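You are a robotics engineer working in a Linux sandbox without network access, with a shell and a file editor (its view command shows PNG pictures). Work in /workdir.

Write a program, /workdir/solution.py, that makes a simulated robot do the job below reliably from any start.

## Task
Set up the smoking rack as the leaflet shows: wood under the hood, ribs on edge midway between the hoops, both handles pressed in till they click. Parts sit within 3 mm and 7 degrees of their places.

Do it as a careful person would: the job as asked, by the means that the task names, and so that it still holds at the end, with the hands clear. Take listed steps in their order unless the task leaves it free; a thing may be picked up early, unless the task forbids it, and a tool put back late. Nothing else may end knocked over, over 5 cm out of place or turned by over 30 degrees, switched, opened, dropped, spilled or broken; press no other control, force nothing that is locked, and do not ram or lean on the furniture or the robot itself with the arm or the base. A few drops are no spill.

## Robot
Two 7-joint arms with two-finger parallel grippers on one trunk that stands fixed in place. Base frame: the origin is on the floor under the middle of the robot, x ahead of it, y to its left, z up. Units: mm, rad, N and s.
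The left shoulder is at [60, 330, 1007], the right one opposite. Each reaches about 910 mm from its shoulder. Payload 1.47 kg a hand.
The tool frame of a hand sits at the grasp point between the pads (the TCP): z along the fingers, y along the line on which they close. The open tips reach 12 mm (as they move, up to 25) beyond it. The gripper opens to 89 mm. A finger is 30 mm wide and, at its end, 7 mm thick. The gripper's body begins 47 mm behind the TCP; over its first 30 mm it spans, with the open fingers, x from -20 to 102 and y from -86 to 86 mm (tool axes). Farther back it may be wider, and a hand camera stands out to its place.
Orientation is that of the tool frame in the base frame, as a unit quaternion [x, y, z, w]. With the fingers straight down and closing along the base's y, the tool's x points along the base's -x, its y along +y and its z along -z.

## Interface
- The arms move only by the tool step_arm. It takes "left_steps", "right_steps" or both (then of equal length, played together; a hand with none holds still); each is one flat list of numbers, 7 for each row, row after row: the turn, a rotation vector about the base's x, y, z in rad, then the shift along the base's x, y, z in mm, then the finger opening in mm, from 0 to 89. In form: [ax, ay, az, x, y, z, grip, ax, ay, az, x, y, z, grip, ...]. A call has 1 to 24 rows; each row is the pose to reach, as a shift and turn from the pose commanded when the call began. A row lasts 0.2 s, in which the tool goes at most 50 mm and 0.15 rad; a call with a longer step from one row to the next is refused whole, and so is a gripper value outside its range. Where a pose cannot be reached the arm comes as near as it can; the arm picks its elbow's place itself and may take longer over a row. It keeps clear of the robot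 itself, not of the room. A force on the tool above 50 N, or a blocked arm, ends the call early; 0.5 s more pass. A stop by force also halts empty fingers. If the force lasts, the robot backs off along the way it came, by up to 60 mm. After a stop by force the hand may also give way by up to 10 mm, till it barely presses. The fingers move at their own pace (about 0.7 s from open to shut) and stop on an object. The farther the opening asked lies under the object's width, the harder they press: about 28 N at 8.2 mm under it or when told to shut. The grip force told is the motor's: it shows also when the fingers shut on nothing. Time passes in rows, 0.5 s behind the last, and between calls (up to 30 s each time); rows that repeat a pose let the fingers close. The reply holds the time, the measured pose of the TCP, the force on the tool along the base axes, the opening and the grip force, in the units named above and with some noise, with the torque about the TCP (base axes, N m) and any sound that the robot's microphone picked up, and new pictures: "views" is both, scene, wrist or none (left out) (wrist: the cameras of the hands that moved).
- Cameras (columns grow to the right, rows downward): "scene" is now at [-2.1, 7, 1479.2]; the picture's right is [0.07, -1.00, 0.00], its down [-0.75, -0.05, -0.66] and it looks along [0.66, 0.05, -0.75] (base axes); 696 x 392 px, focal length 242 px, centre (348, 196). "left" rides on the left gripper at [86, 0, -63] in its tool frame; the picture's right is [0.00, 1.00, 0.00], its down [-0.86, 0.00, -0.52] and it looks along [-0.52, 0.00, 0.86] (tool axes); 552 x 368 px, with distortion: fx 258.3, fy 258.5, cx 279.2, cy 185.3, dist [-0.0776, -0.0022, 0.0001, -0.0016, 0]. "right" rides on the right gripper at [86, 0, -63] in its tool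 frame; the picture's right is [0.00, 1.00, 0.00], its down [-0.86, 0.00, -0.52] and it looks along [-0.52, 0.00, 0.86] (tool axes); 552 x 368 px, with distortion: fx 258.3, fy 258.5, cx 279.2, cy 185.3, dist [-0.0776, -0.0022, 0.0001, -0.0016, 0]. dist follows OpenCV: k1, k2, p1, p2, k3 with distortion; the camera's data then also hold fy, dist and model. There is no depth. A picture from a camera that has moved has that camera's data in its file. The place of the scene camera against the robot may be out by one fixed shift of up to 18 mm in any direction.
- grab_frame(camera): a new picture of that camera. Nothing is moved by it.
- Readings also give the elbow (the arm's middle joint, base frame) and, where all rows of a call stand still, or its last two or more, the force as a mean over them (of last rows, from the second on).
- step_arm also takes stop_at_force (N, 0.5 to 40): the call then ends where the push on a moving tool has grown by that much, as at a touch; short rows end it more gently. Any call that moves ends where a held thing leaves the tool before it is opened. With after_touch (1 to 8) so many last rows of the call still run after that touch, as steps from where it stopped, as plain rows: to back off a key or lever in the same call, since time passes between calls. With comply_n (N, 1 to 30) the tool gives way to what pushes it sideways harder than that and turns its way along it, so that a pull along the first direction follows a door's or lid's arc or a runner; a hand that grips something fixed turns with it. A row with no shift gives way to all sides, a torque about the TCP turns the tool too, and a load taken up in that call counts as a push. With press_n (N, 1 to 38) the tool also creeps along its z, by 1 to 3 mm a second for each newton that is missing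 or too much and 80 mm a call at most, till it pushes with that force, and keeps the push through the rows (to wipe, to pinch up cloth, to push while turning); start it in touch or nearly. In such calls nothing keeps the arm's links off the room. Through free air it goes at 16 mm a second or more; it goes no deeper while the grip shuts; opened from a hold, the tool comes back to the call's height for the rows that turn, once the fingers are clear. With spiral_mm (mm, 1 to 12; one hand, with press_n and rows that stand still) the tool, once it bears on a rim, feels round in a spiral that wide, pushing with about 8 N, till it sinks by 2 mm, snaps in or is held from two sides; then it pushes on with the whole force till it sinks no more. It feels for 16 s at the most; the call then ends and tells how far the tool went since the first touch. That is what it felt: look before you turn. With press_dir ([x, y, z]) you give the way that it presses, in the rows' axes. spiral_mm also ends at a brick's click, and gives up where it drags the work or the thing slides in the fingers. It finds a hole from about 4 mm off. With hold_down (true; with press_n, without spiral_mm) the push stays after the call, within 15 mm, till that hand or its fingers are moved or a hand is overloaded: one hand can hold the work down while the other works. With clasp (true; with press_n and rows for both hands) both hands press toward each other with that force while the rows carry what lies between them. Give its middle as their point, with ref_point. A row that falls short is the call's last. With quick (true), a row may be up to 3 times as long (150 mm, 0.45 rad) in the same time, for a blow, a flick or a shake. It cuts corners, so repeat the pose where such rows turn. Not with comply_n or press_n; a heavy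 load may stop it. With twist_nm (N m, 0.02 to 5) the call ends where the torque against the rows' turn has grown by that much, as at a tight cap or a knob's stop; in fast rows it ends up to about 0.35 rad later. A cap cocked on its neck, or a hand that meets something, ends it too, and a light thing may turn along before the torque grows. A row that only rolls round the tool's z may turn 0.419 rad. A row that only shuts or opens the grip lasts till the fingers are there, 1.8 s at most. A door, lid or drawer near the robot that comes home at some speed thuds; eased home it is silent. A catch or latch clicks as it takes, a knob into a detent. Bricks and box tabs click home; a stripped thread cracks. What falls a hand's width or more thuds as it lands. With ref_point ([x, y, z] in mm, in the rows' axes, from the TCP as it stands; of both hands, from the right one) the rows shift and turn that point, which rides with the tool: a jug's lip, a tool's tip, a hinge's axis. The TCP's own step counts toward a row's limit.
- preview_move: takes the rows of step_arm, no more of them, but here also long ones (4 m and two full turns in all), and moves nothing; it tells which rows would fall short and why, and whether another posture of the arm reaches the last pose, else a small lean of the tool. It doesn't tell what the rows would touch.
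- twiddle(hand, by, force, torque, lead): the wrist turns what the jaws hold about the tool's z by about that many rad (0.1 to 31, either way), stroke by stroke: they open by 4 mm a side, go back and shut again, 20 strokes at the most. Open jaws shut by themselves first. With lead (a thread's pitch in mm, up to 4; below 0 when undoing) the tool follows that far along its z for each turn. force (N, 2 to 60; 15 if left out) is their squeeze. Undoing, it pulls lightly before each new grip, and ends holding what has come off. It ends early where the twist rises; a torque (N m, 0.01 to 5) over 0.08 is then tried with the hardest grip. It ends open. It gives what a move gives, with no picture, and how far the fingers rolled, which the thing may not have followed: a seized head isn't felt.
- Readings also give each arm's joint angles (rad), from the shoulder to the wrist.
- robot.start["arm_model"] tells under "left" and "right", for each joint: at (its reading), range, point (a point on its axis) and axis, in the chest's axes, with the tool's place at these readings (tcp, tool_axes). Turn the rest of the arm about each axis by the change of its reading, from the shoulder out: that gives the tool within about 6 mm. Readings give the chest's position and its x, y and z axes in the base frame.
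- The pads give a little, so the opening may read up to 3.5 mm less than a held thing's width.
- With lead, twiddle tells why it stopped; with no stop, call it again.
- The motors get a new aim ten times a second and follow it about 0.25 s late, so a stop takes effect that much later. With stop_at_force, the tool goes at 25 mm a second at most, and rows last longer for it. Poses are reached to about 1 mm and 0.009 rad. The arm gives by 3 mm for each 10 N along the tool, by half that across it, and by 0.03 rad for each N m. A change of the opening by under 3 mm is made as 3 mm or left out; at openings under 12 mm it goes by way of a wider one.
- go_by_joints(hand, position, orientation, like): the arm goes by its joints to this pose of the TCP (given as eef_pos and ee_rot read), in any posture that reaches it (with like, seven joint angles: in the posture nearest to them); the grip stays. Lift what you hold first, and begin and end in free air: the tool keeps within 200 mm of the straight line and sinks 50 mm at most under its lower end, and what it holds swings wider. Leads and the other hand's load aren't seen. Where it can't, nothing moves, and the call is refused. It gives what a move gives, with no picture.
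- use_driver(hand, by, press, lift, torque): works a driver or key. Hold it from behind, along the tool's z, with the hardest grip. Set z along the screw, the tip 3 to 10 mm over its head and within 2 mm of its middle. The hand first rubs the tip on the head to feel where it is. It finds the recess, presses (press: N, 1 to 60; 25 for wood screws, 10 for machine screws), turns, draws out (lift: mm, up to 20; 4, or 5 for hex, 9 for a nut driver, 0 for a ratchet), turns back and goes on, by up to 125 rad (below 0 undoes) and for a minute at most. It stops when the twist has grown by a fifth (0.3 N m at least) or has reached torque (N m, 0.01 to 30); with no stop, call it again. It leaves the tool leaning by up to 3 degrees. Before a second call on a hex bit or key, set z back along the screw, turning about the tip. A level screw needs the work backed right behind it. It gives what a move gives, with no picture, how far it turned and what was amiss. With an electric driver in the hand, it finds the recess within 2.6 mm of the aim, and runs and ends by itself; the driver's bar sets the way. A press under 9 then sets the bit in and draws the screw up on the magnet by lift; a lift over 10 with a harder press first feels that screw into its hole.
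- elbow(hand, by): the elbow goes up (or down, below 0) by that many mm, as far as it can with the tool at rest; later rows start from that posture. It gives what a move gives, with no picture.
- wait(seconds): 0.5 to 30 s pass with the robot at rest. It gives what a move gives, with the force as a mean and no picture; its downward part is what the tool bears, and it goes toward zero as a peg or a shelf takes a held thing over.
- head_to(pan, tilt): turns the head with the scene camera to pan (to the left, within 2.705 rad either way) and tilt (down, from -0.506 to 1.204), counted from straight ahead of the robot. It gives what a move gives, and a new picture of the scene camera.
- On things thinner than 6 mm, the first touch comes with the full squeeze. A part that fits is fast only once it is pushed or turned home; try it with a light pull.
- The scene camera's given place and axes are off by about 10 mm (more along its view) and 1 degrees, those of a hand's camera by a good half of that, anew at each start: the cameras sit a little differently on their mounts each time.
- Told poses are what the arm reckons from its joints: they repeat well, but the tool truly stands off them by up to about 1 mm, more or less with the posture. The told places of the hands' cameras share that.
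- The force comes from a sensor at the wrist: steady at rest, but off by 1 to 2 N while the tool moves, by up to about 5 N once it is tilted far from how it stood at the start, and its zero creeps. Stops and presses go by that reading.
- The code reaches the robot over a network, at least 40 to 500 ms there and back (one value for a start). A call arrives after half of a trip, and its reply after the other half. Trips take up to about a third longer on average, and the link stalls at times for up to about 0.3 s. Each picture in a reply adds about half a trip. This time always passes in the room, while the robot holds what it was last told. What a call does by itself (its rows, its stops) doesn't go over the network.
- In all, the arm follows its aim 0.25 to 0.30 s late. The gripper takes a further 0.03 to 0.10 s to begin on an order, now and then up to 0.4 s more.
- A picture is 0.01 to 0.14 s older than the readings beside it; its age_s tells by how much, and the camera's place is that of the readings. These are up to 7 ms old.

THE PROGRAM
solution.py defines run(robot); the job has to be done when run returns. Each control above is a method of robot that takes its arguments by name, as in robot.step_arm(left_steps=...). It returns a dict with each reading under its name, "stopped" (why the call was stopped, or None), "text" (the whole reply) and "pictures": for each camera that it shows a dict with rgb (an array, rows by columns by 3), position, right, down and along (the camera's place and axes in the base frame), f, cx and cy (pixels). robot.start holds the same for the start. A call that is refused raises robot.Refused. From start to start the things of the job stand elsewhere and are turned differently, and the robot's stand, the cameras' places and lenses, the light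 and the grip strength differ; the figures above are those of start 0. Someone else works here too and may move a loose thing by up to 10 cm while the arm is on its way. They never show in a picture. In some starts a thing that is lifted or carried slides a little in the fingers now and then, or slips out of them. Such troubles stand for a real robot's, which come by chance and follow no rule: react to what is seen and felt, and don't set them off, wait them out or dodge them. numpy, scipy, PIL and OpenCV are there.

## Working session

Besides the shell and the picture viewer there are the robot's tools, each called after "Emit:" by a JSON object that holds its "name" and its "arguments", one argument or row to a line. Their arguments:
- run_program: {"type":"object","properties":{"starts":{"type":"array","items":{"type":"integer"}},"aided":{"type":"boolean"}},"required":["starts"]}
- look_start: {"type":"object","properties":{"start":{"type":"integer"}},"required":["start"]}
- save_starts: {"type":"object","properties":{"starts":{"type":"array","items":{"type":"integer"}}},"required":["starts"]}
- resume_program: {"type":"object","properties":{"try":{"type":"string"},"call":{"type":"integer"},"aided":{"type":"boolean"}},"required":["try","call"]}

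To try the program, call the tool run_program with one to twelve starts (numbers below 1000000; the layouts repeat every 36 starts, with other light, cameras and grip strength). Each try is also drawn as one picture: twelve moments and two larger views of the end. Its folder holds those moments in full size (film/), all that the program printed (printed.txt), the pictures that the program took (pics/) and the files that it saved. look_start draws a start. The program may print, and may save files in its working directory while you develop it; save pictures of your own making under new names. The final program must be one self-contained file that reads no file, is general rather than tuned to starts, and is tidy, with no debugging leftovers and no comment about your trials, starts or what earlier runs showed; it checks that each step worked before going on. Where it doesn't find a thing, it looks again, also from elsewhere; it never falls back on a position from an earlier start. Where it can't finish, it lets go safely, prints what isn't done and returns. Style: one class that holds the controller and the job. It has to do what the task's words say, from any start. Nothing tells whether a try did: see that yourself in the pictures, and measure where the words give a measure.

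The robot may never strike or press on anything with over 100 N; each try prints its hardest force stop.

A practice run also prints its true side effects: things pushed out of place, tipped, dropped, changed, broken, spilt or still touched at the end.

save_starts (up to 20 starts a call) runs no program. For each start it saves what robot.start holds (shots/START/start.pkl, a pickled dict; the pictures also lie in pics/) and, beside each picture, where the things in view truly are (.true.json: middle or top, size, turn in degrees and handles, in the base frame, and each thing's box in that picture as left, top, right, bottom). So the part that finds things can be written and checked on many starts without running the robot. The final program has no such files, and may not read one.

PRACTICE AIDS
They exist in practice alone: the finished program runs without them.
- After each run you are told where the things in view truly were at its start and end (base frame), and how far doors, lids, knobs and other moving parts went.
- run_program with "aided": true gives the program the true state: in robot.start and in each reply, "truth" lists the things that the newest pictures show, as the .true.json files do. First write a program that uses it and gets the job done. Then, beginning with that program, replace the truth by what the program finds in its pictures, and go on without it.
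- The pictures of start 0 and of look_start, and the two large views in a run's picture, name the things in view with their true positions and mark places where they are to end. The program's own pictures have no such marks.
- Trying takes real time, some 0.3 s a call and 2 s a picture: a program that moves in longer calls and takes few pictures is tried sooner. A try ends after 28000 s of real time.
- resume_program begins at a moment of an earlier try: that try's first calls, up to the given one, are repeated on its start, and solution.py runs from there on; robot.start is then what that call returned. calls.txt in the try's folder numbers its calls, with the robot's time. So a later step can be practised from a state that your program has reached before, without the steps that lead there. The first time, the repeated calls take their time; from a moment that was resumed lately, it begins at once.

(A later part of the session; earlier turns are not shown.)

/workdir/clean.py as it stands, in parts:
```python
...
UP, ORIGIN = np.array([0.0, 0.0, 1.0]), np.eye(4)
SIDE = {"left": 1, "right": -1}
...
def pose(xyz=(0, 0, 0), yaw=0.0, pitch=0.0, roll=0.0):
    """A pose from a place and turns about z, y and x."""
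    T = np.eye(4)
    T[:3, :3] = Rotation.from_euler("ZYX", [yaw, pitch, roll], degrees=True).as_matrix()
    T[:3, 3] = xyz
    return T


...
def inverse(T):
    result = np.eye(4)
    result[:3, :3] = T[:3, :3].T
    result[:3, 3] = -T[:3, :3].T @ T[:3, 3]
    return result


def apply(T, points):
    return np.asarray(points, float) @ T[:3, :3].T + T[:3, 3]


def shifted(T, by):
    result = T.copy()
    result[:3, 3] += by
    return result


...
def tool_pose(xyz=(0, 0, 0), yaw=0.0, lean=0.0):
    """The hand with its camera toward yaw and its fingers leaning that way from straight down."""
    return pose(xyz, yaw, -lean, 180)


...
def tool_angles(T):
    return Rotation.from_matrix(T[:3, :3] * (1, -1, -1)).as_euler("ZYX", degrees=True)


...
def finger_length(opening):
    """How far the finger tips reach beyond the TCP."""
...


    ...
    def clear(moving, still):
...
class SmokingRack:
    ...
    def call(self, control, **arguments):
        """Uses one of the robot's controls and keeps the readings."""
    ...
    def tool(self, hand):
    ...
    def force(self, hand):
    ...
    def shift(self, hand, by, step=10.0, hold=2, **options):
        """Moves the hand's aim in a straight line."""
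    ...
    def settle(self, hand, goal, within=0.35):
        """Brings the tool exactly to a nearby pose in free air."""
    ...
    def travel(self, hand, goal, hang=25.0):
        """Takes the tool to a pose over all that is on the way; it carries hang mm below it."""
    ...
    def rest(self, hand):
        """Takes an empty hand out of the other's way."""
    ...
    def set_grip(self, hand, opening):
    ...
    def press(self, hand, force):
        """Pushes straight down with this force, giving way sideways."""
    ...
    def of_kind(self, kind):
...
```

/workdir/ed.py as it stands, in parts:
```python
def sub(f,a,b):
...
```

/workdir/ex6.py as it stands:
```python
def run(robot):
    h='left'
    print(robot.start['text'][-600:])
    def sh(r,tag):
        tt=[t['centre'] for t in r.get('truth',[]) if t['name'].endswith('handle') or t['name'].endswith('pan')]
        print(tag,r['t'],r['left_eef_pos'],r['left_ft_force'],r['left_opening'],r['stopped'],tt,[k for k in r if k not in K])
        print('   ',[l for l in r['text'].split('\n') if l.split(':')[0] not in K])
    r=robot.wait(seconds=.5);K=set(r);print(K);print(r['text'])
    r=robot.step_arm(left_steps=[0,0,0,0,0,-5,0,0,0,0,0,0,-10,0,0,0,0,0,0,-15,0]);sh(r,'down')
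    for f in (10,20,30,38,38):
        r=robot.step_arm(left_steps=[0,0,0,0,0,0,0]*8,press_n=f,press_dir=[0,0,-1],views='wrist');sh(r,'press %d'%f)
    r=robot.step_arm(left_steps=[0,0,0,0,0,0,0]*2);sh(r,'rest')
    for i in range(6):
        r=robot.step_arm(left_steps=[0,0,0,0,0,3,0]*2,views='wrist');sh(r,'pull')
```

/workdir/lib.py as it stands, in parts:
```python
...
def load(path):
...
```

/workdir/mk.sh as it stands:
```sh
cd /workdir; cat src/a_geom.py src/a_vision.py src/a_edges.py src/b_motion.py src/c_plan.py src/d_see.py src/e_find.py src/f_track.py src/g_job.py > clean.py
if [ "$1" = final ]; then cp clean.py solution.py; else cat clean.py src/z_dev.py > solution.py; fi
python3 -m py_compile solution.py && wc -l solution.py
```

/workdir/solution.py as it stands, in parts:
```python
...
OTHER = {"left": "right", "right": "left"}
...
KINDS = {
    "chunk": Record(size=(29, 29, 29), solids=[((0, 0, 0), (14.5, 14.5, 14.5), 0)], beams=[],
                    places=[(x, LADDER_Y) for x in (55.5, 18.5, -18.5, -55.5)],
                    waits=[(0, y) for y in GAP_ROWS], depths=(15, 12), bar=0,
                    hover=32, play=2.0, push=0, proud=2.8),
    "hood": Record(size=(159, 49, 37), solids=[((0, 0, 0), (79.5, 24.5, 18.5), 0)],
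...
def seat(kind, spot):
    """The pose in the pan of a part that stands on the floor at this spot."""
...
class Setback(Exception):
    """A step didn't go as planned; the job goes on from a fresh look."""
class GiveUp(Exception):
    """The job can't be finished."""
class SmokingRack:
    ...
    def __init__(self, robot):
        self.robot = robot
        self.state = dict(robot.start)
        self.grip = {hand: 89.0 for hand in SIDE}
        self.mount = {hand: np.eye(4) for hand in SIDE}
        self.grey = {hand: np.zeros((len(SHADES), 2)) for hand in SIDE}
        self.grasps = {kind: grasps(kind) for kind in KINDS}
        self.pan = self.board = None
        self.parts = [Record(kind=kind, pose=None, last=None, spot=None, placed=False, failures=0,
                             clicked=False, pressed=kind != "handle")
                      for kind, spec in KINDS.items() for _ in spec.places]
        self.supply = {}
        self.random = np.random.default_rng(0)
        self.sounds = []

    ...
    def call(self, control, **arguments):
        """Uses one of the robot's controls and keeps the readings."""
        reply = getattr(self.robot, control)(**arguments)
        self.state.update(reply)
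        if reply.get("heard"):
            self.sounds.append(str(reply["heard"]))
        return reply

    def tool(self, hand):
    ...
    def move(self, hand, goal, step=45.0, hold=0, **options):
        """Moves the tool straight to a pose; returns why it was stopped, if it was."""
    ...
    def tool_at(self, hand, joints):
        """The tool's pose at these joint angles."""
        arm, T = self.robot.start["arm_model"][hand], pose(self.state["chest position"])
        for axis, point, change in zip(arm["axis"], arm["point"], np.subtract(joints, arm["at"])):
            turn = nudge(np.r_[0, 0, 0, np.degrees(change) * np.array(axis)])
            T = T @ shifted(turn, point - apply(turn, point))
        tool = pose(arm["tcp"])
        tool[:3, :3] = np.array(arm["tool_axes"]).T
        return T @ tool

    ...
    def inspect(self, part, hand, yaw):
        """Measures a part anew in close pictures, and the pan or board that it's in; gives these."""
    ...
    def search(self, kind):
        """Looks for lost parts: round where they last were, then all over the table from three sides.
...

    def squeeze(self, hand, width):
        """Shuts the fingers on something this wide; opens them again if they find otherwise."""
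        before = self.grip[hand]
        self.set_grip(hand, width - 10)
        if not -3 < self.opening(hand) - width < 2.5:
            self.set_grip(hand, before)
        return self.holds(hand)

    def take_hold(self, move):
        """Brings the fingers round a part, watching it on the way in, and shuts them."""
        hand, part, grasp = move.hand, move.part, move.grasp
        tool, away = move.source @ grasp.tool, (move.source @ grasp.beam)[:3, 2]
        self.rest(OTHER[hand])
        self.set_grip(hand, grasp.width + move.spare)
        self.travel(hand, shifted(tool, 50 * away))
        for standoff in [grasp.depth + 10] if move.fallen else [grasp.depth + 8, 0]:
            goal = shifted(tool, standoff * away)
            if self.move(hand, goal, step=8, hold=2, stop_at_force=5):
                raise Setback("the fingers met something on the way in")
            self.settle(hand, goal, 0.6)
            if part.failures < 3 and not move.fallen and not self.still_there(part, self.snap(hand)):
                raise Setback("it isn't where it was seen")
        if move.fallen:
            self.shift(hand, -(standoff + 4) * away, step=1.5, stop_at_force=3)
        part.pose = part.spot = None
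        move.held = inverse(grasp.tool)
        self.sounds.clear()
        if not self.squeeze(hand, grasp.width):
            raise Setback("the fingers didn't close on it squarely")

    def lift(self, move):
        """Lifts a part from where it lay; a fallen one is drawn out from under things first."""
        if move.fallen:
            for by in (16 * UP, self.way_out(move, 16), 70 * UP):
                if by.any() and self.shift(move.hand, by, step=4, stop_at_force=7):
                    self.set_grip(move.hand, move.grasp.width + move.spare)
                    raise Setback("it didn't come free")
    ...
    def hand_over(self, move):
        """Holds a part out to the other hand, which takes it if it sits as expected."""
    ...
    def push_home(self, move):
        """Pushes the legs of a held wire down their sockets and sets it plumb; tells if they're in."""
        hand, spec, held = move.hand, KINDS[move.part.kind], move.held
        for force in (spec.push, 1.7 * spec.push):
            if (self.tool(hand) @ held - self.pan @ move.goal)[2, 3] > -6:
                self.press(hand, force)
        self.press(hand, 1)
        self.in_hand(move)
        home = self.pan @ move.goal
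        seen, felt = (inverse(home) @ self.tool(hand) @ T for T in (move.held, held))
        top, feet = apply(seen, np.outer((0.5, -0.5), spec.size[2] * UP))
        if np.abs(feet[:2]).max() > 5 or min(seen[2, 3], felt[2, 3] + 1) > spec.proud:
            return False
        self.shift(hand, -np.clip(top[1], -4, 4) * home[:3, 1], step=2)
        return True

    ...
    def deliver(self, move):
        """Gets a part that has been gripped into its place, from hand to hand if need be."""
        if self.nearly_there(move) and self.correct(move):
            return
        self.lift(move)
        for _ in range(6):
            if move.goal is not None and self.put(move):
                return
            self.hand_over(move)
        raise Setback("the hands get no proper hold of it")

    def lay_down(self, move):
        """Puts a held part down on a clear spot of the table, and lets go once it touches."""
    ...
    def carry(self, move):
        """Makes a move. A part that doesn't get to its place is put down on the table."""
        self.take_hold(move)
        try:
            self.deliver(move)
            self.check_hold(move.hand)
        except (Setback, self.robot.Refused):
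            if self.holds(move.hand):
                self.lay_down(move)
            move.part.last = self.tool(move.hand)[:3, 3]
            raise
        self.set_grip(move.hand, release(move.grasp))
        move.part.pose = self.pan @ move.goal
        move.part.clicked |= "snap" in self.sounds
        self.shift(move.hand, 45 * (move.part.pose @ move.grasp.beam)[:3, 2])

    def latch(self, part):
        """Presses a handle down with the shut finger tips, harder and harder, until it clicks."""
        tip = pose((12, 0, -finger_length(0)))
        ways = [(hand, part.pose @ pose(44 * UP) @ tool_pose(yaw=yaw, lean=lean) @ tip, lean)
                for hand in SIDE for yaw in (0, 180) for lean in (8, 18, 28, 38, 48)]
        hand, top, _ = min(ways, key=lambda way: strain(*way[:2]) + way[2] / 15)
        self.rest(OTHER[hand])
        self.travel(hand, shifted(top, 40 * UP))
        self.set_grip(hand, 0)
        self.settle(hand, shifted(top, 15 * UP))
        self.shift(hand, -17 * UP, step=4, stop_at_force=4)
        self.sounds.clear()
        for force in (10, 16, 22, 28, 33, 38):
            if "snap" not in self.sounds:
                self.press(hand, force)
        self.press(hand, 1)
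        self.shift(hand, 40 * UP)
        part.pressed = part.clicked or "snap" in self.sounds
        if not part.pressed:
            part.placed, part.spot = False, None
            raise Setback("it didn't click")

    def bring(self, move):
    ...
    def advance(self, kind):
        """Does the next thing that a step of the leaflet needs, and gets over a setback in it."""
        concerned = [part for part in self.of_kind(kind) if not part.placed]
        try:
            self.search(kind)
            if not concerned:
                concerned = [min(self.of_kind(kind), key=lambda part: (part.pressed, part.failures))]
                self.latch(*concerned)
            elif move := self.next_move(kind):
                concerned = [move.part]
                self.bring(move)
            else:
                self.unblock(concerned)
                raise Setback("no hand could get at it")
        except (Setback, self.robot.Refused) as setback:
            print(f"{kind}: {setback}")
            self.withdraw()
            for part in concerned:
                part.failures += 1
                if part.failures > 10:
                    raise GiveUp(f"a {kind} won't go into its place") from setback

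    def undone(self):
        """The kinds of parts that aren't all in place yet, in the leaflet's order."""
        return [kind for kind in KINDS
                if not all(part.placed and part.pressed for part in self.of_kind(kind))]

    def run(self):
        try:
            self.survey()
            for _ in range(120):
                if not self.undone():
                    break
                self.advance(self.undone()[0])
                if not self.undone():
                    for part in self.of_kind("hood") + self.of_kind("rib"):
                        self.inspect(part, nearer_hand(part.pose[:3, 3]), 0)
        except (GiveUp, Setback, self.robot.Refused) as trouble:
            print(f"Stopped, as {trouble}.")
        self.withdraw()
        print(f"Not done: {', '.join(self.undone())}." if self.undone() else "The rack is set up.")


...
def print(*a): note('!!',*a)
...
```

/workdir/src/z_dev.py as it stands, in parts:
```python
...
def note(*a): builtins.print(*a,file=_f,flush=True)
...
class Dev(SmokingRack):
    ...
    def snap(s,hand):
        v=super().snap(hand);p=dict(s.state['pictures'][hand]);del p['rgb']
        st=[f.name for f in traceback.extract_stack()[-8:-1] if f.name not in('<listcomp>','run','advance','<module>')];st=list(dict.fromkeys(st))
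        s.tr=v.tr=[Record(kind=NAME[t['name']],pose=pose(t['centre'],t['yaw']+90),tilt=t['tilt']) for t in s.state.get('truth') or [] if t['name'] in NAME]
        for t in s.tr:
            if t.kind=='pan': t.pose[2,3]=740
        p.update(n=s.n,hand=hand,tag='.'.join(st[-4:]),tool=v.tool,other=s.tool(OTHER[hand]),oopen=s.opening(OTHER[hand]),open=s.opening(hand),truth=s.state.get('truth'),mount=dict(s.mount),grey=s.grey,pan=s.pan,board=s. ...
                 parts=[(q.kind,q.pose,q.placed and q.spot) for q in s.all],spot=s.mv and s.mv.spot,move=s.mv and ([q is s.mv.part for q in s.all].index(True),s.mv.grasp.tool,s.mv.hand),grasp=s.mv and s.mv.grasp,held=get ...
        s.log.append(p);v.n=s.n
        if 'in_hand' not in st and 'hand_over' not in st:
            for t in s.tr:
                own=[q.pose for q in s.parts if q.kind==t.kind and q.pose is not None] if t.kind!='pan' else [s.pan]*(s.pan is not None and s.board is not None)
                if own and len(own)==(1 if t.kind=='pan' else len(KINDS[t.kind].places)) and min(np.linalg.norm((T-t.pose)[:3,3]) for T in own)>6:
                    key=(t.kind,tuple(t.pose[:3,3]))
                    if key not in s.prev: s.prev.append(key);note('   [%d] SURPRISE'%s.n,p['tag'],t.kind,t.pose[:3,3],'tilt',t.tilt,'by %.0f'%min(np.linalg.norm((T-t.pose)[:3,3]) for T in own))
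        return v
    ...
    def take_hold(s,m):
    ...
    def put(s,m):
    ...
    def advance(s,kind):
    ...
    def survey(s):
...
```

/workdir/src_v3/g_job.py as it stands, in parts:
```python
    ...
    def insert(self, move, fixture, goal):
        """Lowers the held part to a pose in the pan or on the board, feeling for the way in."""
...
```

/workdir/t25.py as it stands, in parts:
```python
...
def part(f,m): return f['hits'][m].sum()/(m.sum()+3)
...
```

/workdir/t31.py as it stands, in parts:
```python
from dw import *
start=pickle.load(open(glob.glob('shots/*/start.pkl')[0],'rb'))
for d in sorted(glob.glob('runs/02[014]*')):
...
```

```bash
cd /workdir && wc -l runs/021_start110/calls.txt; tail -52 runs/021_start110/calls.txt | head -24; grep -n "handle up\|def put\|def place" -B3 -A25 runs/011_start3/solution.py | sed -n 1,10p; grep -n "' up'\|\" up\"" -B22 -A4 runs/011_start3/solution.py | cut -c1-170 | tail -40; ls runs/011_start3/film
```

```text
1416 runs/021_start110/calls.txt
1365 2327.7 s go_by_joints
1366 2327.7 s grab_frame
1367 2329.1 s go_by_joints
1368 2329.2 s grab_frame
1369 2331.6 s go_by_joints
1370 2331.6 s grab_frame
1371 2363.8 s go_by_joints
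1372 2366.6 s step_arm
1373 2367.9 s step_arm
1374 2369.1 s step_arm
1375 2370.3 s step_arm
1376 2372.3 s step_arm
1377 2375.0 s step_arm
1378 2377.8 s step_arm
1379 2380.6 s step_arm
1380 2383.5 s step_arm
1381 2386.2 s step_arm
1382 2388.0 s step_arm
1383 2389.7 s go_by_joints
1384 2390.7 s step_arm
1385 2392.7 s step_arm
1386 2392.8 s grab_frame
1387 2393.8 s step_arm
1388 2395.1 s go_by_joints
140-    return np.vstack([finger, finger * mirror]), np.vstack([knuckle, knuckle * mirror, body])
141-
142-
143:def placed_solids(T, solids):
144-    """Rounded boxes in the base frame, as (base-to-box pose, half size, rounding)."""
145-    return [(inverse(T @ pose(middle)), np.array(half, float), r) for middle, half, r in solids]
146-
147-
148-def clearance(points, solids):
149-    """The least distance of points from rounded boxes; below zero inside one."""ls: cannot access 'runs/011_start3/film': No such file or directory
```

```bash
cd /workdir && cat > src/y_exp.py <<'E'

np.set_printoptions(precision=1,suppress=True,linewidth=200)
class X(SmokingRack):
    def rep(s,tag,h):
        f=s.force(h);r=s.call('grab_frame',camera=h)
        print(tag,s.tool(h)[:3,3],tool_angles(s.tool(h)),'F',f,s.force(h),s.sounds,[(x['name'][:3],x['centre'],x['yaw'],x['tilt']) for x in r['truth'] if x['name'] in('carrying handle','smoking pan')]);s.sounds.clear()
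E
cat clean.py src/y_exp.py > solution.py; cat >> solution.py <<'E'
def run(robot):
    s=X(robot);h=min(SIDE,key=lambda h:s.tool(h)[2,3]);s.grip[h]=0
    s.rep('start',h)
    s.press(h,1);print(s.state['text']);s.rep('p1',h)
    for i in range(6): s.shift(h,1*UP);s.rep('up',h)
    s.shift(h,20*UP);s.rep('up20',h)
    s.call('wait',seconds=10);s.rep('wait',h)
E
```

```text
(no output)
```

Emit:
{"name": "resume_program", "arguments": {
  "try": "021_start110",
  "call": 1380,
  "aided": true
}}

```text
start 110: the program ran to its end; ended at 2413 s after 19 calls; force stops 0; side effects: none; picture: runs/027_start110/film.png
truly, at the start (base frame, mm): smoking pan middle [702.0, -110.0, 749.0], turned -101.0 degrees; hickory chunk middle [560.0, -133.0, 754.0], turned -122.0 degrees; hickory chunk middle [540.0, -209.0, 754.0], turned 37.0 degrees; hickory chunk middle [530.0, -473.0, 764.0], turned -172.0 degrees; hickory chunk middle [773.0, -407.0, 759.0], turned 98.0 degrees; smoke hood middle [628.0, 205.0, 768.0], turned -7.0 degrees; wire hoop middle [736.0, 88.0, 775.0], turned -97.0 degrees; wire hoop middle [740.0, 124.0, 775.0], turned -97.0 degrees; wire hoop middle [744.0, 159.0, 775.0], turned -97.0 degrees; wire hoop middle [748.0, 195.0, 775.0], turned -97.0 degrees; wire hoop middle [753.0, 231.0, 775.0], turned -97.0 degrees; rib portion middle [681.0, -332.0, 779.0], turned -95.0 degrees; rib portion middle [611.0, -378.0, 779.0], turned 68.0 degrees; rib portion middle [667.0, -455.0, 779.0], turned -99.0 degrees; rib portion middle [659.0, -516.0, 779.0], turned -101.0 degrees; carrying handle middle [758.0, 273.0, 794.0], turned -97.0 degrees
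truly, at the end (base frame, mm): smoking pan middle [700.0, -109.0, 749.0], turned -101.0 degrees; smoke hood middle [719.0, -6.0, 763.0], turned -101.0 degrees; wire hoop middle [679.0, -221.0, 770.0], turned -101.0 degrees; wire hoop middle [695.0, -136.0, 772.0], turned -101.0 degrees; wire hoop middle [703.0, -91.0, 770.0], turned 79.0 degrees; wire hoop middle [687.0, -179.0, 771.0], turned -101.0 degrees; wire hoop middle [700.0, -58.0, 748.0], turned 97.0 degrees; rib portion middle [681.0, -332.0, 779.0], turned -95.0 degrees; rib portion middle [690.0, -157.0, 774.0], turned 79.0 degrees; rib portion middle [708.0, -70.0, 780.0], turned -100.0 degrees; rib portion middle [698.0, -113.0, 774.0], turned -101.0 degrees; carrying handle middle [697.0, 38.0, 776.0], turned -97.0 degrees; carrying handle middle [799.0, -17.0, 756.0], turned -177.0 degrees; rib board middle [631.0, -419.0, 745.0], turned -97.0 degrees; smoking leaflet middle [944.0, -174.0, 873.0], turned -98.0 degrees; hoop board middle [699.0, 210.0, 752.0], turned -95.0 degrees
mo', [700.0, -109.0, 749.0], -101.0, 0), ('car', [698.0, 38.0, 776.0], -97.0, 64)]
t: 2393.3
left_eef_pos: [540.7, 429.3, 979.8]
left_ee_rot: [0.985, 0.001, 0.173, 0.001]
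left_ft_force: [1.4, -0.4, 1.1]
left_mean force: [1.28, -0.47, 0.97]
left_moment: [0.04, 0.3, 0.06]
left_opening: 88.8
left_gripper_force: 0.0
left_joint angles: [-0.195, -0.155, -0.03, 2.29, 0.117, 0.672, -0.304]
left_elbow: [65.9, 332.8, 1305.3]
right_eef_pos: [680.3, -256.5, 770.6]
right_ee_rot: [0.996, -0.091, 0.016, 0.012]
right_ft_force: [0.6, 1.5, 1.2]
right_mean force: [1.59, 0.99, 4.75]
right_moment: [-0.15, -0.08, -0.01]
right_opening: 0.0
right_gripper_force: 19.7
right_joint angles: [0.133, 0.74, -0.007, 1.567, -0.035, 0.806, 0.333]
right_elbow: [294.1, -298.9, 1187.8]
right joints allow a turn about the tool's z of: [3.142, -3.84]
chest position: [-0.1, 0.1, 1007.0]
chest axes: [[1.0, 0.0, 0.0], [0.0, 1.0, 0.0], [0.0, 0.0, 1.0]]
head pan, tilt: [-0.166, 0.62]
p1 [ 680.3 -256.5  770.6] [-10.4  -2.   -1.2] F [0.6 1.5 1.2] [0.6 1.5 1.2] [] [('smo', [700.0, -109.0, 749.0], -101.0, 0), ('car', [697.0, 38.0, 776.0], -97.0, 64)]
up [ 680.  -256.8  770.6] [-10.5  -1.8  -1.3] F [-0.7  0.6 -0.2] [-0.7  0.6 -0.2] [] [('smo', [700.0, -109.0, 749.0], -101.0, 0), ('car', [697.0, 38.0, 776.0], -97.0, 64)]
up [ 680.1 -256.5  771.6] [-10.4  -2.   -1.2] F [-0.5  0.5 -1.1] [-0.5  0.5 -1.1] [] [('smo', [700.0, -109.0, 749.0], -101.0, 0), ('car', [697.0, 38.0, 776.0], -97.0, 64)]
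up [ 680.2 -256.7  772.3] [-10.4  -2.   -1.2] F [-0.3  0.4 -1.3] [-0.3  0.4 -1.3] [] [('smo', [700.0, -109.0, 749.0], -101.0, 0), ('car', [697.0, 38.0, 776.0], -97.0, 64)]
up [ 680.1 -256.7  773.9] [-10.4  -2.   -1.2] F [-0.4  0.4 -1. ] [-0.4  0.4 -1. ] [] [('smo', [700.0, -109.0, 749.0], -101.0, 0), ('car', [697.0, 38.0, 776.0], -97.0, 64)]
up [ 680.1 -256.8  774.6] [-10.4  -2.   -1.2] F [-0.4  0.3 -1. ] [-0.4  0.3 -1. ] [] [('smo', [700.0, -109.0, 749.0], -101.0, 0), ('car', [697.0, 38.0, 776.0], -97.0, 64)]
up [ 680.3 -256.9  775.6] [-10.4  -2.   -1.2] F [-0.3  0.4 -1.1] [-0.3  0.4 -1.1] [] [('smo', [700.0, -109.0, 749.0], -101.0, 0), ('car', [697.0, 38.0, 776.0], -97.0, 64)]
up20 [ 679.8 -256.6  795.5] [-10.4  -2.   -1.2] F [-0.5  0.6 -1.1] [-0.5  0.6 -1.1] [] [('smo', [700.0, -109.0, 749.0], -101.0, 0), ('car', [697.0, 38.0, 776.0], -97.0, 64)]
wait [ 679.7 -256.6  795.4] [-10.4  -2.   -1.2] F [-0.5  0.5 -0.9] [-0.5  0.5 -0.9] [] [('smo', [700.0, -109.0, 749.0], -101.0, 0), ('car', [697.0, 38.0, 776.0], -97.0, 64)]
```

```bash
cd /workdir && tail -75 runs/025_start119/calls.txt | head -45 | awk '{printf "%s:%s:%s ",$1,$2,substr($4,1,2)}'; echo; python3 - <<'E'
import pickle,glob
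s=pickle.load(open(glob.glob('shots/*/start.pkl')[0],'rb'))
open('src/y_exp.py','a').write('ARM='+repr(s['arm_model'])+'\n')
E
grep -n "arm_model" runs/023_start111/solution.py | cut -c1-150 | tail -3
```

```text
815:1222.9:go 816:1223.9:st 817:1224.1:gr 818:1225.1:st 819:1226.8:go 820:1228.8:st 821:1230.3:st 822:1232.3:st 823:1235.1:st 824:1238.0:st 825:1240.8:st 826:1243.7:st 827:1246.5:st 828:1248.3:st 829:1250.5:go 830:1253.0:go 831:1255.9:st 832:1257.3:st 833:1258.5:st 834:1259.8:st 835:1261.8:st 836:1264.7:st 837:1267.5:st 838:1270.3:st 839:1273.2:st 840:1276.0:st 841:1279.4:st 842:1282.2:st 843:1284.0:st 844:1286.8:go 845:1288.7:go 846:1289.8:st 847:1291.8:st 848:1292.0:gr 849:1292.9:st 850:1294.3:go 851:1295.4:st 852:1295.5:gr 853:1296.9:st 854:1297.9:go 855:1298.9:st 856:1299.0:gr 857:1300.0:st 858:1301.2:go 859:1302.2:st 
718:        arm = self.robot.start["arm_model"][hand]
739:        arm = self.robot.start["arm_model"][hand]
1715:    s=SmokingRack(robot);h='right';arm=robot.start['arm_model'][h]
```

```bash
cd /workdir && cat >> src/y_exp.py <<'E'
def setup(robot):
    robot.start.setdefault('arm_model',ARM)
    s=X(robot)
    for h in SIDE: s.rest(h)
    tr=s.call('grab_frame',camera='scene')['truth'];print([(x['name'],x['centre'],x['yaw'],x['tilt']) for x in tr if 'handle' in x['name'] or 'pan' in x['name']])
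    s.H=[pose(x['centre'],(x['yaw']+180)%180-90) for x in tr if 'handle' in x['name']]
    for p,T in zip(s.of_kind('handle'),s.H): p.pose=T
    return s
def rep(s,tag,h):
    f=s.force(h);r=s.call('grab_frame',camera=h);T=s.cur
    x=min((x for x in r['truth'] if 'handle' in x['name']),key=lambda x:np.linalg.norm(x['centre']-T[:3,3]),default=None)
    print(tag,apply(inverse(T),s.tool(h)[:3,3]),'F',f,s.sounds,x and (x['centre'],x['tilt']),[x['centre'][:2] for x in r['truth'] if 'pan' in x['name']]);s.sounds.clear()
def latch(s,h,T,lean=18):
    top=T@pose(44*UP)@tool_pose(lean=lean)@pose((12,0,-finger_length(0)))
    s.travel(h,shifted(top,40*UP));s.set_grip(h,0);s.settle(h,shifted(top,15*UP));s.shift(h,-17*UP,step=4,stop_at_force=4);rep(s,'touch',h)
    for f in (10,16,22,28,33):
        s.press(h,f);d=bool(s.sounds);rep(s,'press %d'%f,h)
        if d: break
    s.press(h,1);rep(s,'press 1',h);s.shift(h,40*UP);rep(s,'up',h)
def side(s,h,T,sign,n):
    P=T@pose((0,-sign*19,30))@tool_pose(lean=18)@pose((12,0,-finger_length(0)))
    s.settle(h,shifted(P,30*UP));s.settle(h,P);rep(s,'beside',h)
    for i in range(n): s.shift(h,1.5*sign*T[:3,1],hold=3);rep(s,' push',h)
    s.settle(h,P);rep(s,'back',h);s.shift(h,40*UP);rep(s,'up',h)
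E
cat clean.py src/y_exp.py > solution.py; cat >> solution.py <<'E'
def run(robot):
    s=setup(robot);T=s.cur=min(s.H,key=lambda T:T[1,3]);h='right'
    latch(s,h,T);side(s,h,T,1,9);side(s,h,T,-1,3);latch(s,h,T)
E
```

```text
(no output)
```

Emit:
{"name": "resume_program", "arguments": {
  "try": "025_start119",
  "call": 818,
  "aided": true
}}

```text
start 119: the program crashed; ended at 1241 s after 15 calls; force stops 0; side effects: none; picture: runs/028_start119/film.png
truly, at the start (base frame, mm): smoking pan middle [708.0, 61.0, 749.0], turned -88.0 degrees; hickory chunk middle [562.0, -183.0, 764.0], turned -94.0 degrees; hickory chunk middle [537.0, -231.0, 754.0], turned -86.0 degrees; hickory chunk middle [691.0, -403.0, 759.0], turned 70.0 degrees; hickory chunk middle [830.0, -308.0, 754.0], turned 168.0 degrees; smoke hood middle [581.0, 353.0, 768.0], turned 4.0 degrees; wire hoop middle [709.0, 258.0, 775.0], turned -86.0 degrees; wire hoop middle [706.0, 294.0, 775.0], turned -86.0 degrees; wire hoop middle [704.0, 330.0, 775.0], turned -86.0 degrees; wire hoop middle [701.0, 366.0, 775.0], turned -86.0 degrees; wire hoop middle [699.0, 402.0, 775.0], turned -86.0 degrees; rib portion middle [709.0, -158.0, 779.0], turned -84.0 degrees; rib portion middle [713.0, -220.0, 779.0], turned -86.0 degrees; rib portion middle [718.0, -281.0, 779.0], turned -88.0 degrees; rib portion middle [722.0, -343.0, 779.0], turned -90.0 degrees; carrying handle middle [696.0, 444.0, 794.0], turned -86.0 degrees
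truly, at the end (base frame, mm): smoking pan middle [701.0, 63.0, 749.0], turned -89.0 degrees; hickory chunk middle [755.0, 168.0, 759.0], turned -89.0 degrees; hickory chunk middle [643.0, 165.0, 759.0], turned 88.0 degrees; smoke hood middle [699.0, 167.0, 763.0], turned 91.0 degrees; wire hoop middle [701.0, 81.0, 770.0], turned -89.0 degrees; wire hoop middle [704.0, -51.0, 770.0], turned -89.0 degrees; wire hoop middle [703.0, -6.0, 770.0], turned -89.0 degrees; wire hoop middle [702.0, 38.0, 770.0], turned -89.0 degrees; wire hoop middle [700.0, 125.0, 770.0], turned -89.0 degrees; rib portion middle [703.0, -29.0, 774.0], turned -89.0 degrees; rib portion middle [702.0, 15.0, 774.0], turned -89.0 degrees; rib portion middle [700.0, 60.0, 774.0], turned -89.0 degrees; rib portion middle [701.0, 103.0, 774.0], turned -88.0 degrees; carrying handle middle [698.0, 209.0, 790.0], turned -89.0 degrees; carrying handle middle [704.0, -83.0, 789.0], turned -89.0 degrees; hoop board middle [655.0, 368.0, 752.0], turned -86.0 degrees
[('smoking pan', [701.0, 63.0, 749.0], -89.0, 0), ('carrying handle', [698.0, 209.0, 790.0], -89.0, 0)]
Traceback (most recent call last):
  File "solution.py", line 1847, in run
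    latch(s,h,T);side(s,h,T,1,9);side(s,h,T,-1,3);latch(s,h,T)
    ~~~~~^^^^^^^
  File "solution.py", line 1835, in latch
    s.travel(h,shifted(top,40*UP));s.set_grip(h,0);s.settle(h,shifted(top,15*UP));s.shift(h,-17*UP,step=4,stop_at_force=4);rep(s,'touch',h)
                                                   ~~~~~~~~^^^^^^^^^^^^^^^^^^^^^^
  File "solution.py", line 721, in settle
    raise Setback("the hand can't reach its aim")
<run_path>.Setback: the hand can't reach its aim
```

```bash
cd /workdir && cat runs/028*/printed.txt
```

```text
[('smoking pan', [701.0, 63.0, 749.0], -89.0, 0), ('carrying handle', [698.0, 209.0, 790.0], -89.0, 0)]
Traceback (most recent call last):
  File "solution.py", line 1847, in run
    latch(s,h,T);side(s,h,T,1,9);side(s,h,T,-1,3);latch(s,h,T)
    ~~~~~^^^^^^^
  File "solution.py", line 1835, in latch
    s.travel(h,shifted(top,40*UP));s.set_grip(h,0);s.settle(h,shifted(top,15*UP));s.shift(h,-17*UP,step=4,stop_at_force=4);rep(s,'touch',h)
                                                   ~~~~~~~~^^^^^^^^^^^^^^^^^^^^^^
  File "solution.py", line 721, in settle
    raise Setback("the hand can't reach its aim")
<run_path>.Setback: the hand can't reach its aim
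```

```bash
cd /workdir && cat clean.py src/y_exp.py > solution.py; cat >> solution.py <<'E'
def run(robot):
    s=setup(robot);s.H=[pose((704,-83,789.5),1.3),pose((698,209,789.7),1.3)]
    for p,T in zip(s.of_kind('handle'),s.H): p.pose=T
    T=s.cur=s.H[0];h='right'
    latch(s,h,T);side(s,h,T,1,9);side(s,h,T,-1,3);latch(s,h,T)
E
```

```text
(no output)
```

Emit:
{"name": "resume_program", "arguments": {
  "try": "025_start119",
  "call": 818,
  "aided": true
}}

```text
start 119: the program crashed; ended at 1296 s after 60 calls; force stops 0; side effects: smoke handle1 is still touched; picture: runs/029_start119/film.png
truly, at the start (base frame, mm): smoking pan middle [708.0, 61.0, 749.0], turned -88.0 degrees; hickory chunk middle [562.0, -183.0, 764.0], turned -94.0 degrees; hickory chunk middle [537.0, -231.0, 754.0], turned -86.0 degrees; hickory chunk middle [691.0, -403.0, 759.0], turned 70.0 degrees; hickory chunk middle [830.0, -308.0, 754.0], turned 168.0 degrees; smoke hood middle [581.0, 353.0, 768.0], turned 4.0 degrees; wire hoop middle [709.0, 258.0, 775.0], turned -86.0 degrees; wire hoop middle [706.0, 294.0, 775.0], turned -86.0 degrees; wire hoop middle [704.0, 330.0, 775.0], turned -86.0 degrees; wire hoop middle [701.0, 366.0, 775.0], turned -86.0 degrees; wire hoop middle [699.0, 402.0, 775.0], turned -86.0 degrees; rib portion middle [709.0, -158.0, 779.0], turned -84.0 degrees; rib portion middle [713.0, -220.0, 779.0], turned -86.0 degrees; rib portion middle [718.0, -281.0, 779.0], turned -88.0 degrees; rib portion middle [722.0, -343.0, 779.0], turned -90.0 degrees; carrying handle middle [696.0, 444.0, 794.0], turned -86.0 degrees
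truly, at the end (base frame, mm): smoking pan middle [703.0, 72.0, 749.0], turned -88.0 degrees; smoke hood middle [700.0, 176.0, 763.0], turned 92.0 degrees; wire hoop middle [703.0, 90.0, 770.0], turned -88.0 degrees; wire hoop middle [707.0, -42.0, 770.0], turned -88.0 degrees; wire hoop middle [706.0, 2.0, 770.0], turned -88.0 degrees; wire hoop middle [704.0, 46.0, 770.0], turned -88.0 degrees; wire hoop middle [701.0, 134.0, 770.0], turned -88.0 degrees; rib portion middle [706.0, -20.0, 774.0], turned -87.0 degrees; rib portion middle [704.0, 23.0, 774.0], turned -88.0 degrees; rib portion middle [702.0, 68.0, 774.0], turned -88.0 degrees; rib portion middle [703.0, 112.0, 774.0], turned -88.0 degrees; carrying handle middle [699.0, 218.0, 790.0], turned -88.0 degrees; carrying handle middle [708.0, -73.0, 789.0], turned -88.0 degrees; rib board middle [676.0, -253.0, 745.0], turned -86.0 degrees; hoop board middle [655.0, 368.0, 752.0], turned -86.0 degrees; smoking leaflet middle [955.0, 83.0, 873.0], turned -91.0 degrees
, -89.0, 0)]
touch [ 4.  -0.3 71.5] F [ 0.6 -0.7  0.9] [] ([704.0, -83.0, 789.0], 0) [[701.0, 63.0]]
press 10 [ 4.8  0.2 71.1] F [ 0.  -1.   9.7] [] ([704.0, -83.0, 789.0], 0) [[701.0, 63.0]]
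press 16 [ 4.9  0.3 70.9] F [-1.2 -1.2 15.9] [] ([704.0, -83.0, 789.0], 0) [[701.0, 63.0]]
press 22 [ 5.2  0.2 70.8] F [ 0.2 -1.2 21.1] [] ([704.0, -83.0, 789.0], 0) [[701.0, 63.0]]
press 28 [ 5.8  0.5 70.6] F [ 1.1 -1.  27.2] [] ([704.0, -83.0, 789.0], 0) [[701.0, 63.0]]
press 33 [ 6.8  0.2 70. ] F [ 0.7 -1.  33.3] [] ([704.0, -83.0, 789.0], 0) [[701.0, 63.0]]
press 1 [ 1.2 -1.4 70.6] F [0.5 0.3 1.1] [] ([704.0, -83.0, 789.0], 0) [[701.0, 63.0]]
up [  1.4  -1.1 111.1] F [ 0.2 -0.1  0.4] [] ([704.0, -83.0, 789.0], 0) [[701.0, 63.0]]
beside [  4.3 -18.8  56.5] F [ 0.2 -0.6  0.3] [] ([704.0, -83.0, 789.0], 0) [[701.0, 63.0]]
 push [  4.3 -17.6  56.8] F [ 0.4 -0.6  0.5] ['pop'] ([704.0, -81.0, 789.0], 2) [[701.0, 63.0]]
 push [  4.1 -16.2  56.7] F [ 0.2 -0.7  0. ] [] ([705.0, -79.0, 789.0], 5) [[701.0, 64.0]]
 push [  4.3 -15.6  56.6] F [ 0.6 -0.9  0.5] [] ([705.0, -77.0, 789.0], 5) [[701.0, 66.0]]
 push [  4.6 -12.8  56.9] F [ 0.4 -0.7  0.3] [] ([705.0, -77.0, 789.0], 5) [[701.0, 66.0]]
 push [  4.5 -11.7  57. ] F [ 0.4 -0.6  0.3] [] ([705.0, -77.0, 789.0], 5) [[701.0, 66.0]]
 push [ 4.5 -9.7 57.1] F [ 0.4 -0.4  0.4] [] ([705.0, -77.0, 789.0], 5) [[701.0, 66.0]]
 push [ 4.5 -8.9 57.1] F [ 0.5 -0.6  0.7] [] ([705.0, -77.0, 789.0], 5) [[701.0, 66.0]]
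 push [ 4.6 -8.6 57.3] F [ 0.3 -2.9  0.7] [] ([705.0, -77.0, 789.0], 5) [[701.0, 66.0]]
 push [ 4.7 -8.5 57.4] F [-1.8 -5.7  2.6] [] ([705.0, -77.0, 789.0], 5) [[701.0, 66.0]]
back [  3.3 -19.   57.4] F [ 0.5 -0.6  0.4] [] ([706.0, -71.0, 789.0], 5) [[702.0, 72.0]]
up [  3.6 -18.9  97.1] F [ 0.5 -0.5  0.6] [] ([706.0, -71.0, 789.0], 5) [[702.0, 72.0]]
Traceback (most recent call last):
  File "solution.py", line 1849, in run
    latch(s,h,T);side(s,h,T,1,9);side(s,h,T,-1,3);latch(s,h,T)
                                 ~~~~^^^^^^^^^^^^
  File "solution.py", line 1842, in side
    s.settle(h,shifted(P,30*UP));s.settle(h,P);rep(s,'beside',h)
                                 ~~~~~~~~^^^^^
  File "solution.py", line 719, in settle
    raise Setback("the hand met something")
<run_path>.Setback: the hand met something
```

```bash
cd /workdir && cat runs/029*/printed.txt
```

```text
[('smoking pan', [701.0, 63.0, 749.0], -89.0, 0), ('carrying handle', [698.0, 209.0, 790.0], -89.0, 0), ('carrying handle', [704.0, -83.0, 789.0], -89.0, 0)]
touch [ 4.  -0.3 71.5] F [ 0.6 -0.7  0.9] [] ([704.0, -83.0, 789.0], 0) [[701.0, 63.0]]
press 10 [ 4.8  0.2 71.1] F [ 0.  -1.   9.7] [] ([704.0, -83.0, 789.0], 0) [[701.0, 63.0]]
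press 16 [ 4.9  0.3 70.9] F [-1.2 -1.2 15.9] [] ([704.0, -83.0, 789.0], 0) [[701.0, 63.0]]
press 22 [ 5.2  0.2 70.8] F [ 0.2 -1.2 21.1] [] ([704.0, -83.0, 789.0], 0) [[701.0, 63.0]]
press 28 [ 5.8  0.5 70.6] F [ 1.1 -1.  27.2] [] ([704.0, -83.0, 789.0], 0) [[701.0, 63.0]]
press 33 [ 6.8  0.2 70. ] F [ 0.7 -1.  33.3] [] ([704.0, -83.0, 789.0], 0) [[701.0, 63.0]]
press 1 [ 1.2 -1.4 70.6] F [0.5 0.3 1.1] [] ([704.0, -83.0, 789.0], 0) [[701.0, 63.0]]
up [  1.4  -1.1 111.1] F [ 0.2 -0.1  0.4] [] ([704.0, -83.0, 789.0], 0) [[701.0, 63.0]]
beside [  4.3 -18.8  56.5] F [ 0.2 -0.6  0.3] [] ([704.0, -83.0, 789.0], 0) [[701.0, 63.0]]
 push [  4.3 -17.6  56.8] F [ 0.4 -0.6  0.5] ['pop'] ([704.0, -81.0, 789.0], 2) [[701.0, 63.0]]
 push [  4.1 -16.2  56.7] F [ 0.2 -0.7  0. ] [] ([705.0, -79.0, 789.0], 5) [[701.0, 64.0]]
 push [  4.3 -15.6  56.6] F [ 0.6 -0.9  0.5] [] ([705.0, -77.0, 789.0], 5) [[701.0, 66.0]]
 push [  4.6 -12.8  56.9] F [ 0.4 -0.7  0.3] [] ([705.0, -77.0, 789.0], 5) [[701.0, 66.0]]
 push [  4.5 -11.7  57. ] F [ 0.4 -0.6  0.3] [] ([705.0, -77.0, 789.0], 5) [[701.0, 66.0]]
 push [ 4.5 -9.7 57.1] F [ 0.4 -0.4  0.4] [] ([705.0, -77.0, 789.0], 5) [[701.0, 66.0]]
 push [ 4.5 -8.9 57.1] F [ 0.5 -0.6  0.7] [] ([705.0, -77.0, 789.0], 5) [[701.0, 66.0]]
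 push [ 4.6 -8.6 57.3] F [ 0.3 -2.9  0.7] [] ([705.0, -77.0, 789.0], 5) [[701.0, 66.0]]
 push [ 4.7 -8.5 57.4] F [-1.8 -5.7  2.6] [] ([705.0, -77.0, 789.0], 5) [[701.0, 66.0]]
back [  3.3 -19.   57.4] F [ 0.5 -0.6  0.4] [] ([706.0, -71.0, 789.0], 5) [[702.0, 72.0]]
up [  3.6 -18.9  97.1] F [ 0.5 -0.5  0.6] [] ([706.0, -71.0, 789.0], 5) [[702.0, 72.0]]
Traceback (most recent call last):
  File "solution.py", line 1849, in run
    latch(s,h,T);side(s,h,T,1,9);side(s,h,T,-1,3);latch(s,h,T)
                                 ~~~~^^^^^^^^^^^^
  File "solution.py", line 1842, in side
    s.settle(h,shifted(P,30*UP));s.settle(h,P);rep(s,'beside',h)
                                 ~~~~~~~~^^^^^
  File "solution.py", line 719, in settle
    raise Setback("the hand met something")
<run_path>.Setback: the hand met something
```

```bash
cd /workdir && cat > /tmp/p.py <<'E'
import sys;sys.path.insert(0,'/workdir')
from ed import *
sub('b_motion','''failures=0,
                             clicked=False, pressed=kind != "handle")''','''failures=0,
                             unlatched=kind == "handle")''')
sub('b_motion','self.sounds = []','self.sounds = ""')
sub('b_motion','''        if reply.get("heard"):
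            self.sounds.append(str(reply["heard"]))
        return reply
''','''        self.sounds += str(reply.get("heard") or "")
        return reply
''')
sub('g_job','''    def squeeze(self, hand, width):''','''    def listen(self, part):
        """Notes whether a handle's catch was last heard to take or to come loose."""
        snap, pop = self.sounds.rfind("snap"), self.sounds.rfind("pop")
        if part.kind == "handle" and snap != pop:
            part.unlatched = pop > snap

    def squeeze(self, hand, width):''')
sub('g_job','''        self.sounds.clear()
        if not self.squeeze''','''        if not self.squeeze''')
sub('g_job','''        self.take_hold(move)
        try:''','''        self.take_hold(move)
        try:''')
sub('g_job','''        move.part.clicked |= "snap" in self.sounds
''','')
sub('g_job','''        self.sounds.clear()
        for force in (10, 16, 22, 28, 33, 38):
            if "snap" not in self.sounds:
                self.press(hand, force)
        self.press(hand, 1)
        self.shift(hand, 40 * UP)
        part.pressed = part.clicked or "snap" in self.sounds
        if not part.pressed:
            part.placed, part.spot = False, None
            raise Setback("it didn't click")''','''        for force in (10, 16, 22, 28, 33, 38):
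            if part.unlatched:
                self.press(hand, force)
                self.listen(part)
        self.press(hand, 1)
        self.shift(hand, 40 * UP, hold=8)
        self.listen(part)
        if part.unlatched:
            part.placed, part.spot = False, None
            raise Setback("its catch doesn't hold")''')
sub('g_job','''        concerned = [part for part in self.of_kind(kind) if not part.placed]
        try:
            self.search(kind)
            if not concerned:
                concerned = [min(self.of_kind(kind), key=lambda part: (part.pressed, part.failures))]
''','''        concerned = [part for part in self.of_kind(kind) if not part.placed]
        self.sounds = ""
        try:
            self.search(kind)
            if not concerned:
                concerned = [part for part in self.of_kind(kind) if part.unlatched][:1]
''')
sub('g_job','''                    raise GiveUp(f"a {kind} won't go into its place") from setback
''','''                    raise GiveUp(f"a {kind} won't go into its place") from setback
        self.listen(concerned[0])
''')
sub('g_job','if not all(part.placed and part.pressed for part in self.of_kind(kind))]','if any(part.unlatched or not part.placed for part in self.of_kind(kind))]')
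sub('g_job','self.of_kind("hood") + self.of_kind("rib"):','self.of_kind("hood") + self.of_kind("rib") + self.of_kind("handle"):')
sub('g_job','''        self.shift(hand, -np.clip(top[1], -4, 4) * home[:3, 1], step=2)
''','''        hinge = home @ pose(-spec.size[2] / 2 * UP)
        righting = pose(roll=np.clip(np.degrees(top[1] / spec.size[2]), -6, 6))
        self.move(hand, hinge @ righting @ inverse(hinge) @ self.tool(hand), step=1.5, hold=2)
''')
sub('g_job','''        self.lift(move)
        for _ in range(6):
            if move.goal is not None and self.put(move):
                return
            self.hand_over(move)
''','''        self.lift(move)
        holders = []
        while len(holders) < 6 and holders[-2:] != [move.hand] * 2:
            if move.goal is not None and self.put(move):
                return
            holders.append(move.hand)
            self.hand_over(move)
''')
E
python3 /tmp/p.py; grep -n "pressed\|clicked\|sounds" src/[a-g]*.py; sed -i 's/s\.sounds\.clear()/s.sounds=""/g' src/y_exp.py; sed -i 's/^DROPS=.*/DROPS={}/; s/^SHOVE=.*/SHOVE={}/' src/z_dev.py; sh mk.sh; sed 's/class X(SmokingRack)/class X(Dev)/' src/y_exp.py >> solution.py;  cat > /tmp/tail.py <<'E'
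def begin(robot):
    robot.start.setdefault('arm_model',ARM);s=X(robot);robot.start['pictures']=s.call('grab_frame',camera='scene')['pictures']
    s.survey();s.parts=[p for p in s.parts if p.kind!='chunk' and p.pose is not None]
    for p in s.parts:
        p.spot=min(KINDS[p.kind].places,key=lambda q:np.linalg.norm((s.pan@seat(p.kind,q)-p.pose)[:3,3]));p.placed=True
    return s
def finish(s):
    for _ in range(6):
        if s.undone(): s.advance(s.undone()[0])
    note('UNDONE',s.undone())
def side(s,h,T,sign,n,d=.5):
    P=T@pose((0,-sign*18,34))@tool_pose(lean=18)@pose((12,0,-finger_length(0)))
    s.rest(OTHER[h]);s.set_grip(h,0);s.travel(h,shifted(P,30*UP));s.settle(h,P);rep(s,'beside',h)
    for i in range(n):
        s.shift(h,d*sign*T[:3,1],hold=6);e='pop' in s.sounds;rep(s,' push',h)
        if e: break
    s.settle(h,P);rep(s,'back',h);s.shift(h,40*UP,hold=15);rep(s,'up',h)
def run(robot):
    s=begin(robot)
    try:
        H=sorted(s.of_kind('handle'),key=lambda p:p.spot[1]);H[0].unlatched=False;finish(s)
        for p,h,sign in ((H[0],'right',1),(H[1],'left',-1),(H[0],'right',-1),(H[1],'left',1)):
            s.cur=p.pose;side(s,h,p.pose,sign,16);s.inspect(p,h,0);finish(s)
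    except Exception: print(traceback.format_exc())
E
cat /tmp/tail.py >> solution.py; python3 -m py_compile solution.py
```

```text
src/b_motion.py:26:        self.sounds = ""
src/b_motion.py:34:        self.sounds += str(reply.get("heard") or "")
src/g_job.py:14:        snap, pop = self.sounds.rfind("snap"), self.sounds.rfind("pop")
src/g_job.py:251:        self.sounds = ""
1948 solution.py
```

Emit:
{"name": "resume_program", "arguments": {
  "try": "025_start119",
  "call": 818,
  "aided": true
}}

```text
start 119: the program ran to its end; ended at 1817 s after 401 calls; force stops 0; side effects: none; picture: runs/030_start119/film.png
truly, at the start (base frame, mm): smoking pan middle [708.0, 61.0, 749.0], turned -88.0 degrees; hickory chunk middle [562.0, -183.0, 764.0], turned -94.0 degrees; hickory chunk middle [537.0, -231.0, 754.0], turned -86.0 degrees; hickory chunk middle [691.0, -403.0, 759.0], turned 70.0 degrees; hickory chunk middle [830.0, -308.0, 754.0], turned 168.0 degrees; smoke hood middle [581.0, 353.0, 768.0], turned 4.0 degrees; wire hoop middle [709.0, 258.0, 775.0], turned -86.0 degrees; wire hoop middle [706.0, 294.0, 775.0], turned -86.0 degrees; wire hoop middle [704.0, 330.0, 775.0], turned -86.0 degrees; wire hoop middle [701.0, 366.0, 775.0], turned -86.0 degrees; wire hoop middle [699.0, 402.0, 775.0], turned -86.0 degrees; rib portion middle [709.0, -158.0, 779.0], turned -84.0 degrees; rib portion middle [713.0, -220.0, 779.0], turned -86.0 degrees; rib portion middle [718.0, -281.0, 779.0], turned -88.0 degrees; rib portion middle [722.0, -343.0, 779.0], turned -90.0 degrees; carrying handle middle [696.0, 444.0, 794.0], turned -86.0 degrees
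truly, at the end (base frame, mm): smoking pan middle [700.0, 63.0, 749.0], turned -89.0 degrees; smoke hood middle [699.0, 167.0, 763.0], turned 91.0 degrees; wire hoop middle [700.0, 81.0, 770.0], turned -89.0 degrees; wire hoop middle [703.0, -51.0, 770.0], turned -89.0 degrees; wire hoop middle [702.0, -7.0, 770.0], turned -89.0 degrees; wire hoop middle [701.0, 37.0, 770.0], turned -89.0 degrees; wire hoop middle [699.0, 125.0, 770.0], turned -89.0 degrees; rib portion middle [702.0, -30.0, 774.0], turned -89.0 degrees; rib portion middle [701.0, 15.0, 774.0], turned -89.0 degrees; rib portion middle [699.0, 60.0, 774.0], turned -89.0 degrees; rib portion middle [700.0, 103.0, 774.0], turned -89.0 degrees; carrying handle middle [698.0, 209.0, 790.0], turned -89.0 degrees; carrying handle middle [703.0, -83.0, 789.0], turned -89.0 degrees; hoop board middle [655.0, 368.0, 752.0], turned -86.0 degrees; rib board middle [676.0, -253.0, 745.0], turned -86.0 degrees; smoking leaflet middle [955.0, 83.0, 873.0], turned -91.0 degrees
```

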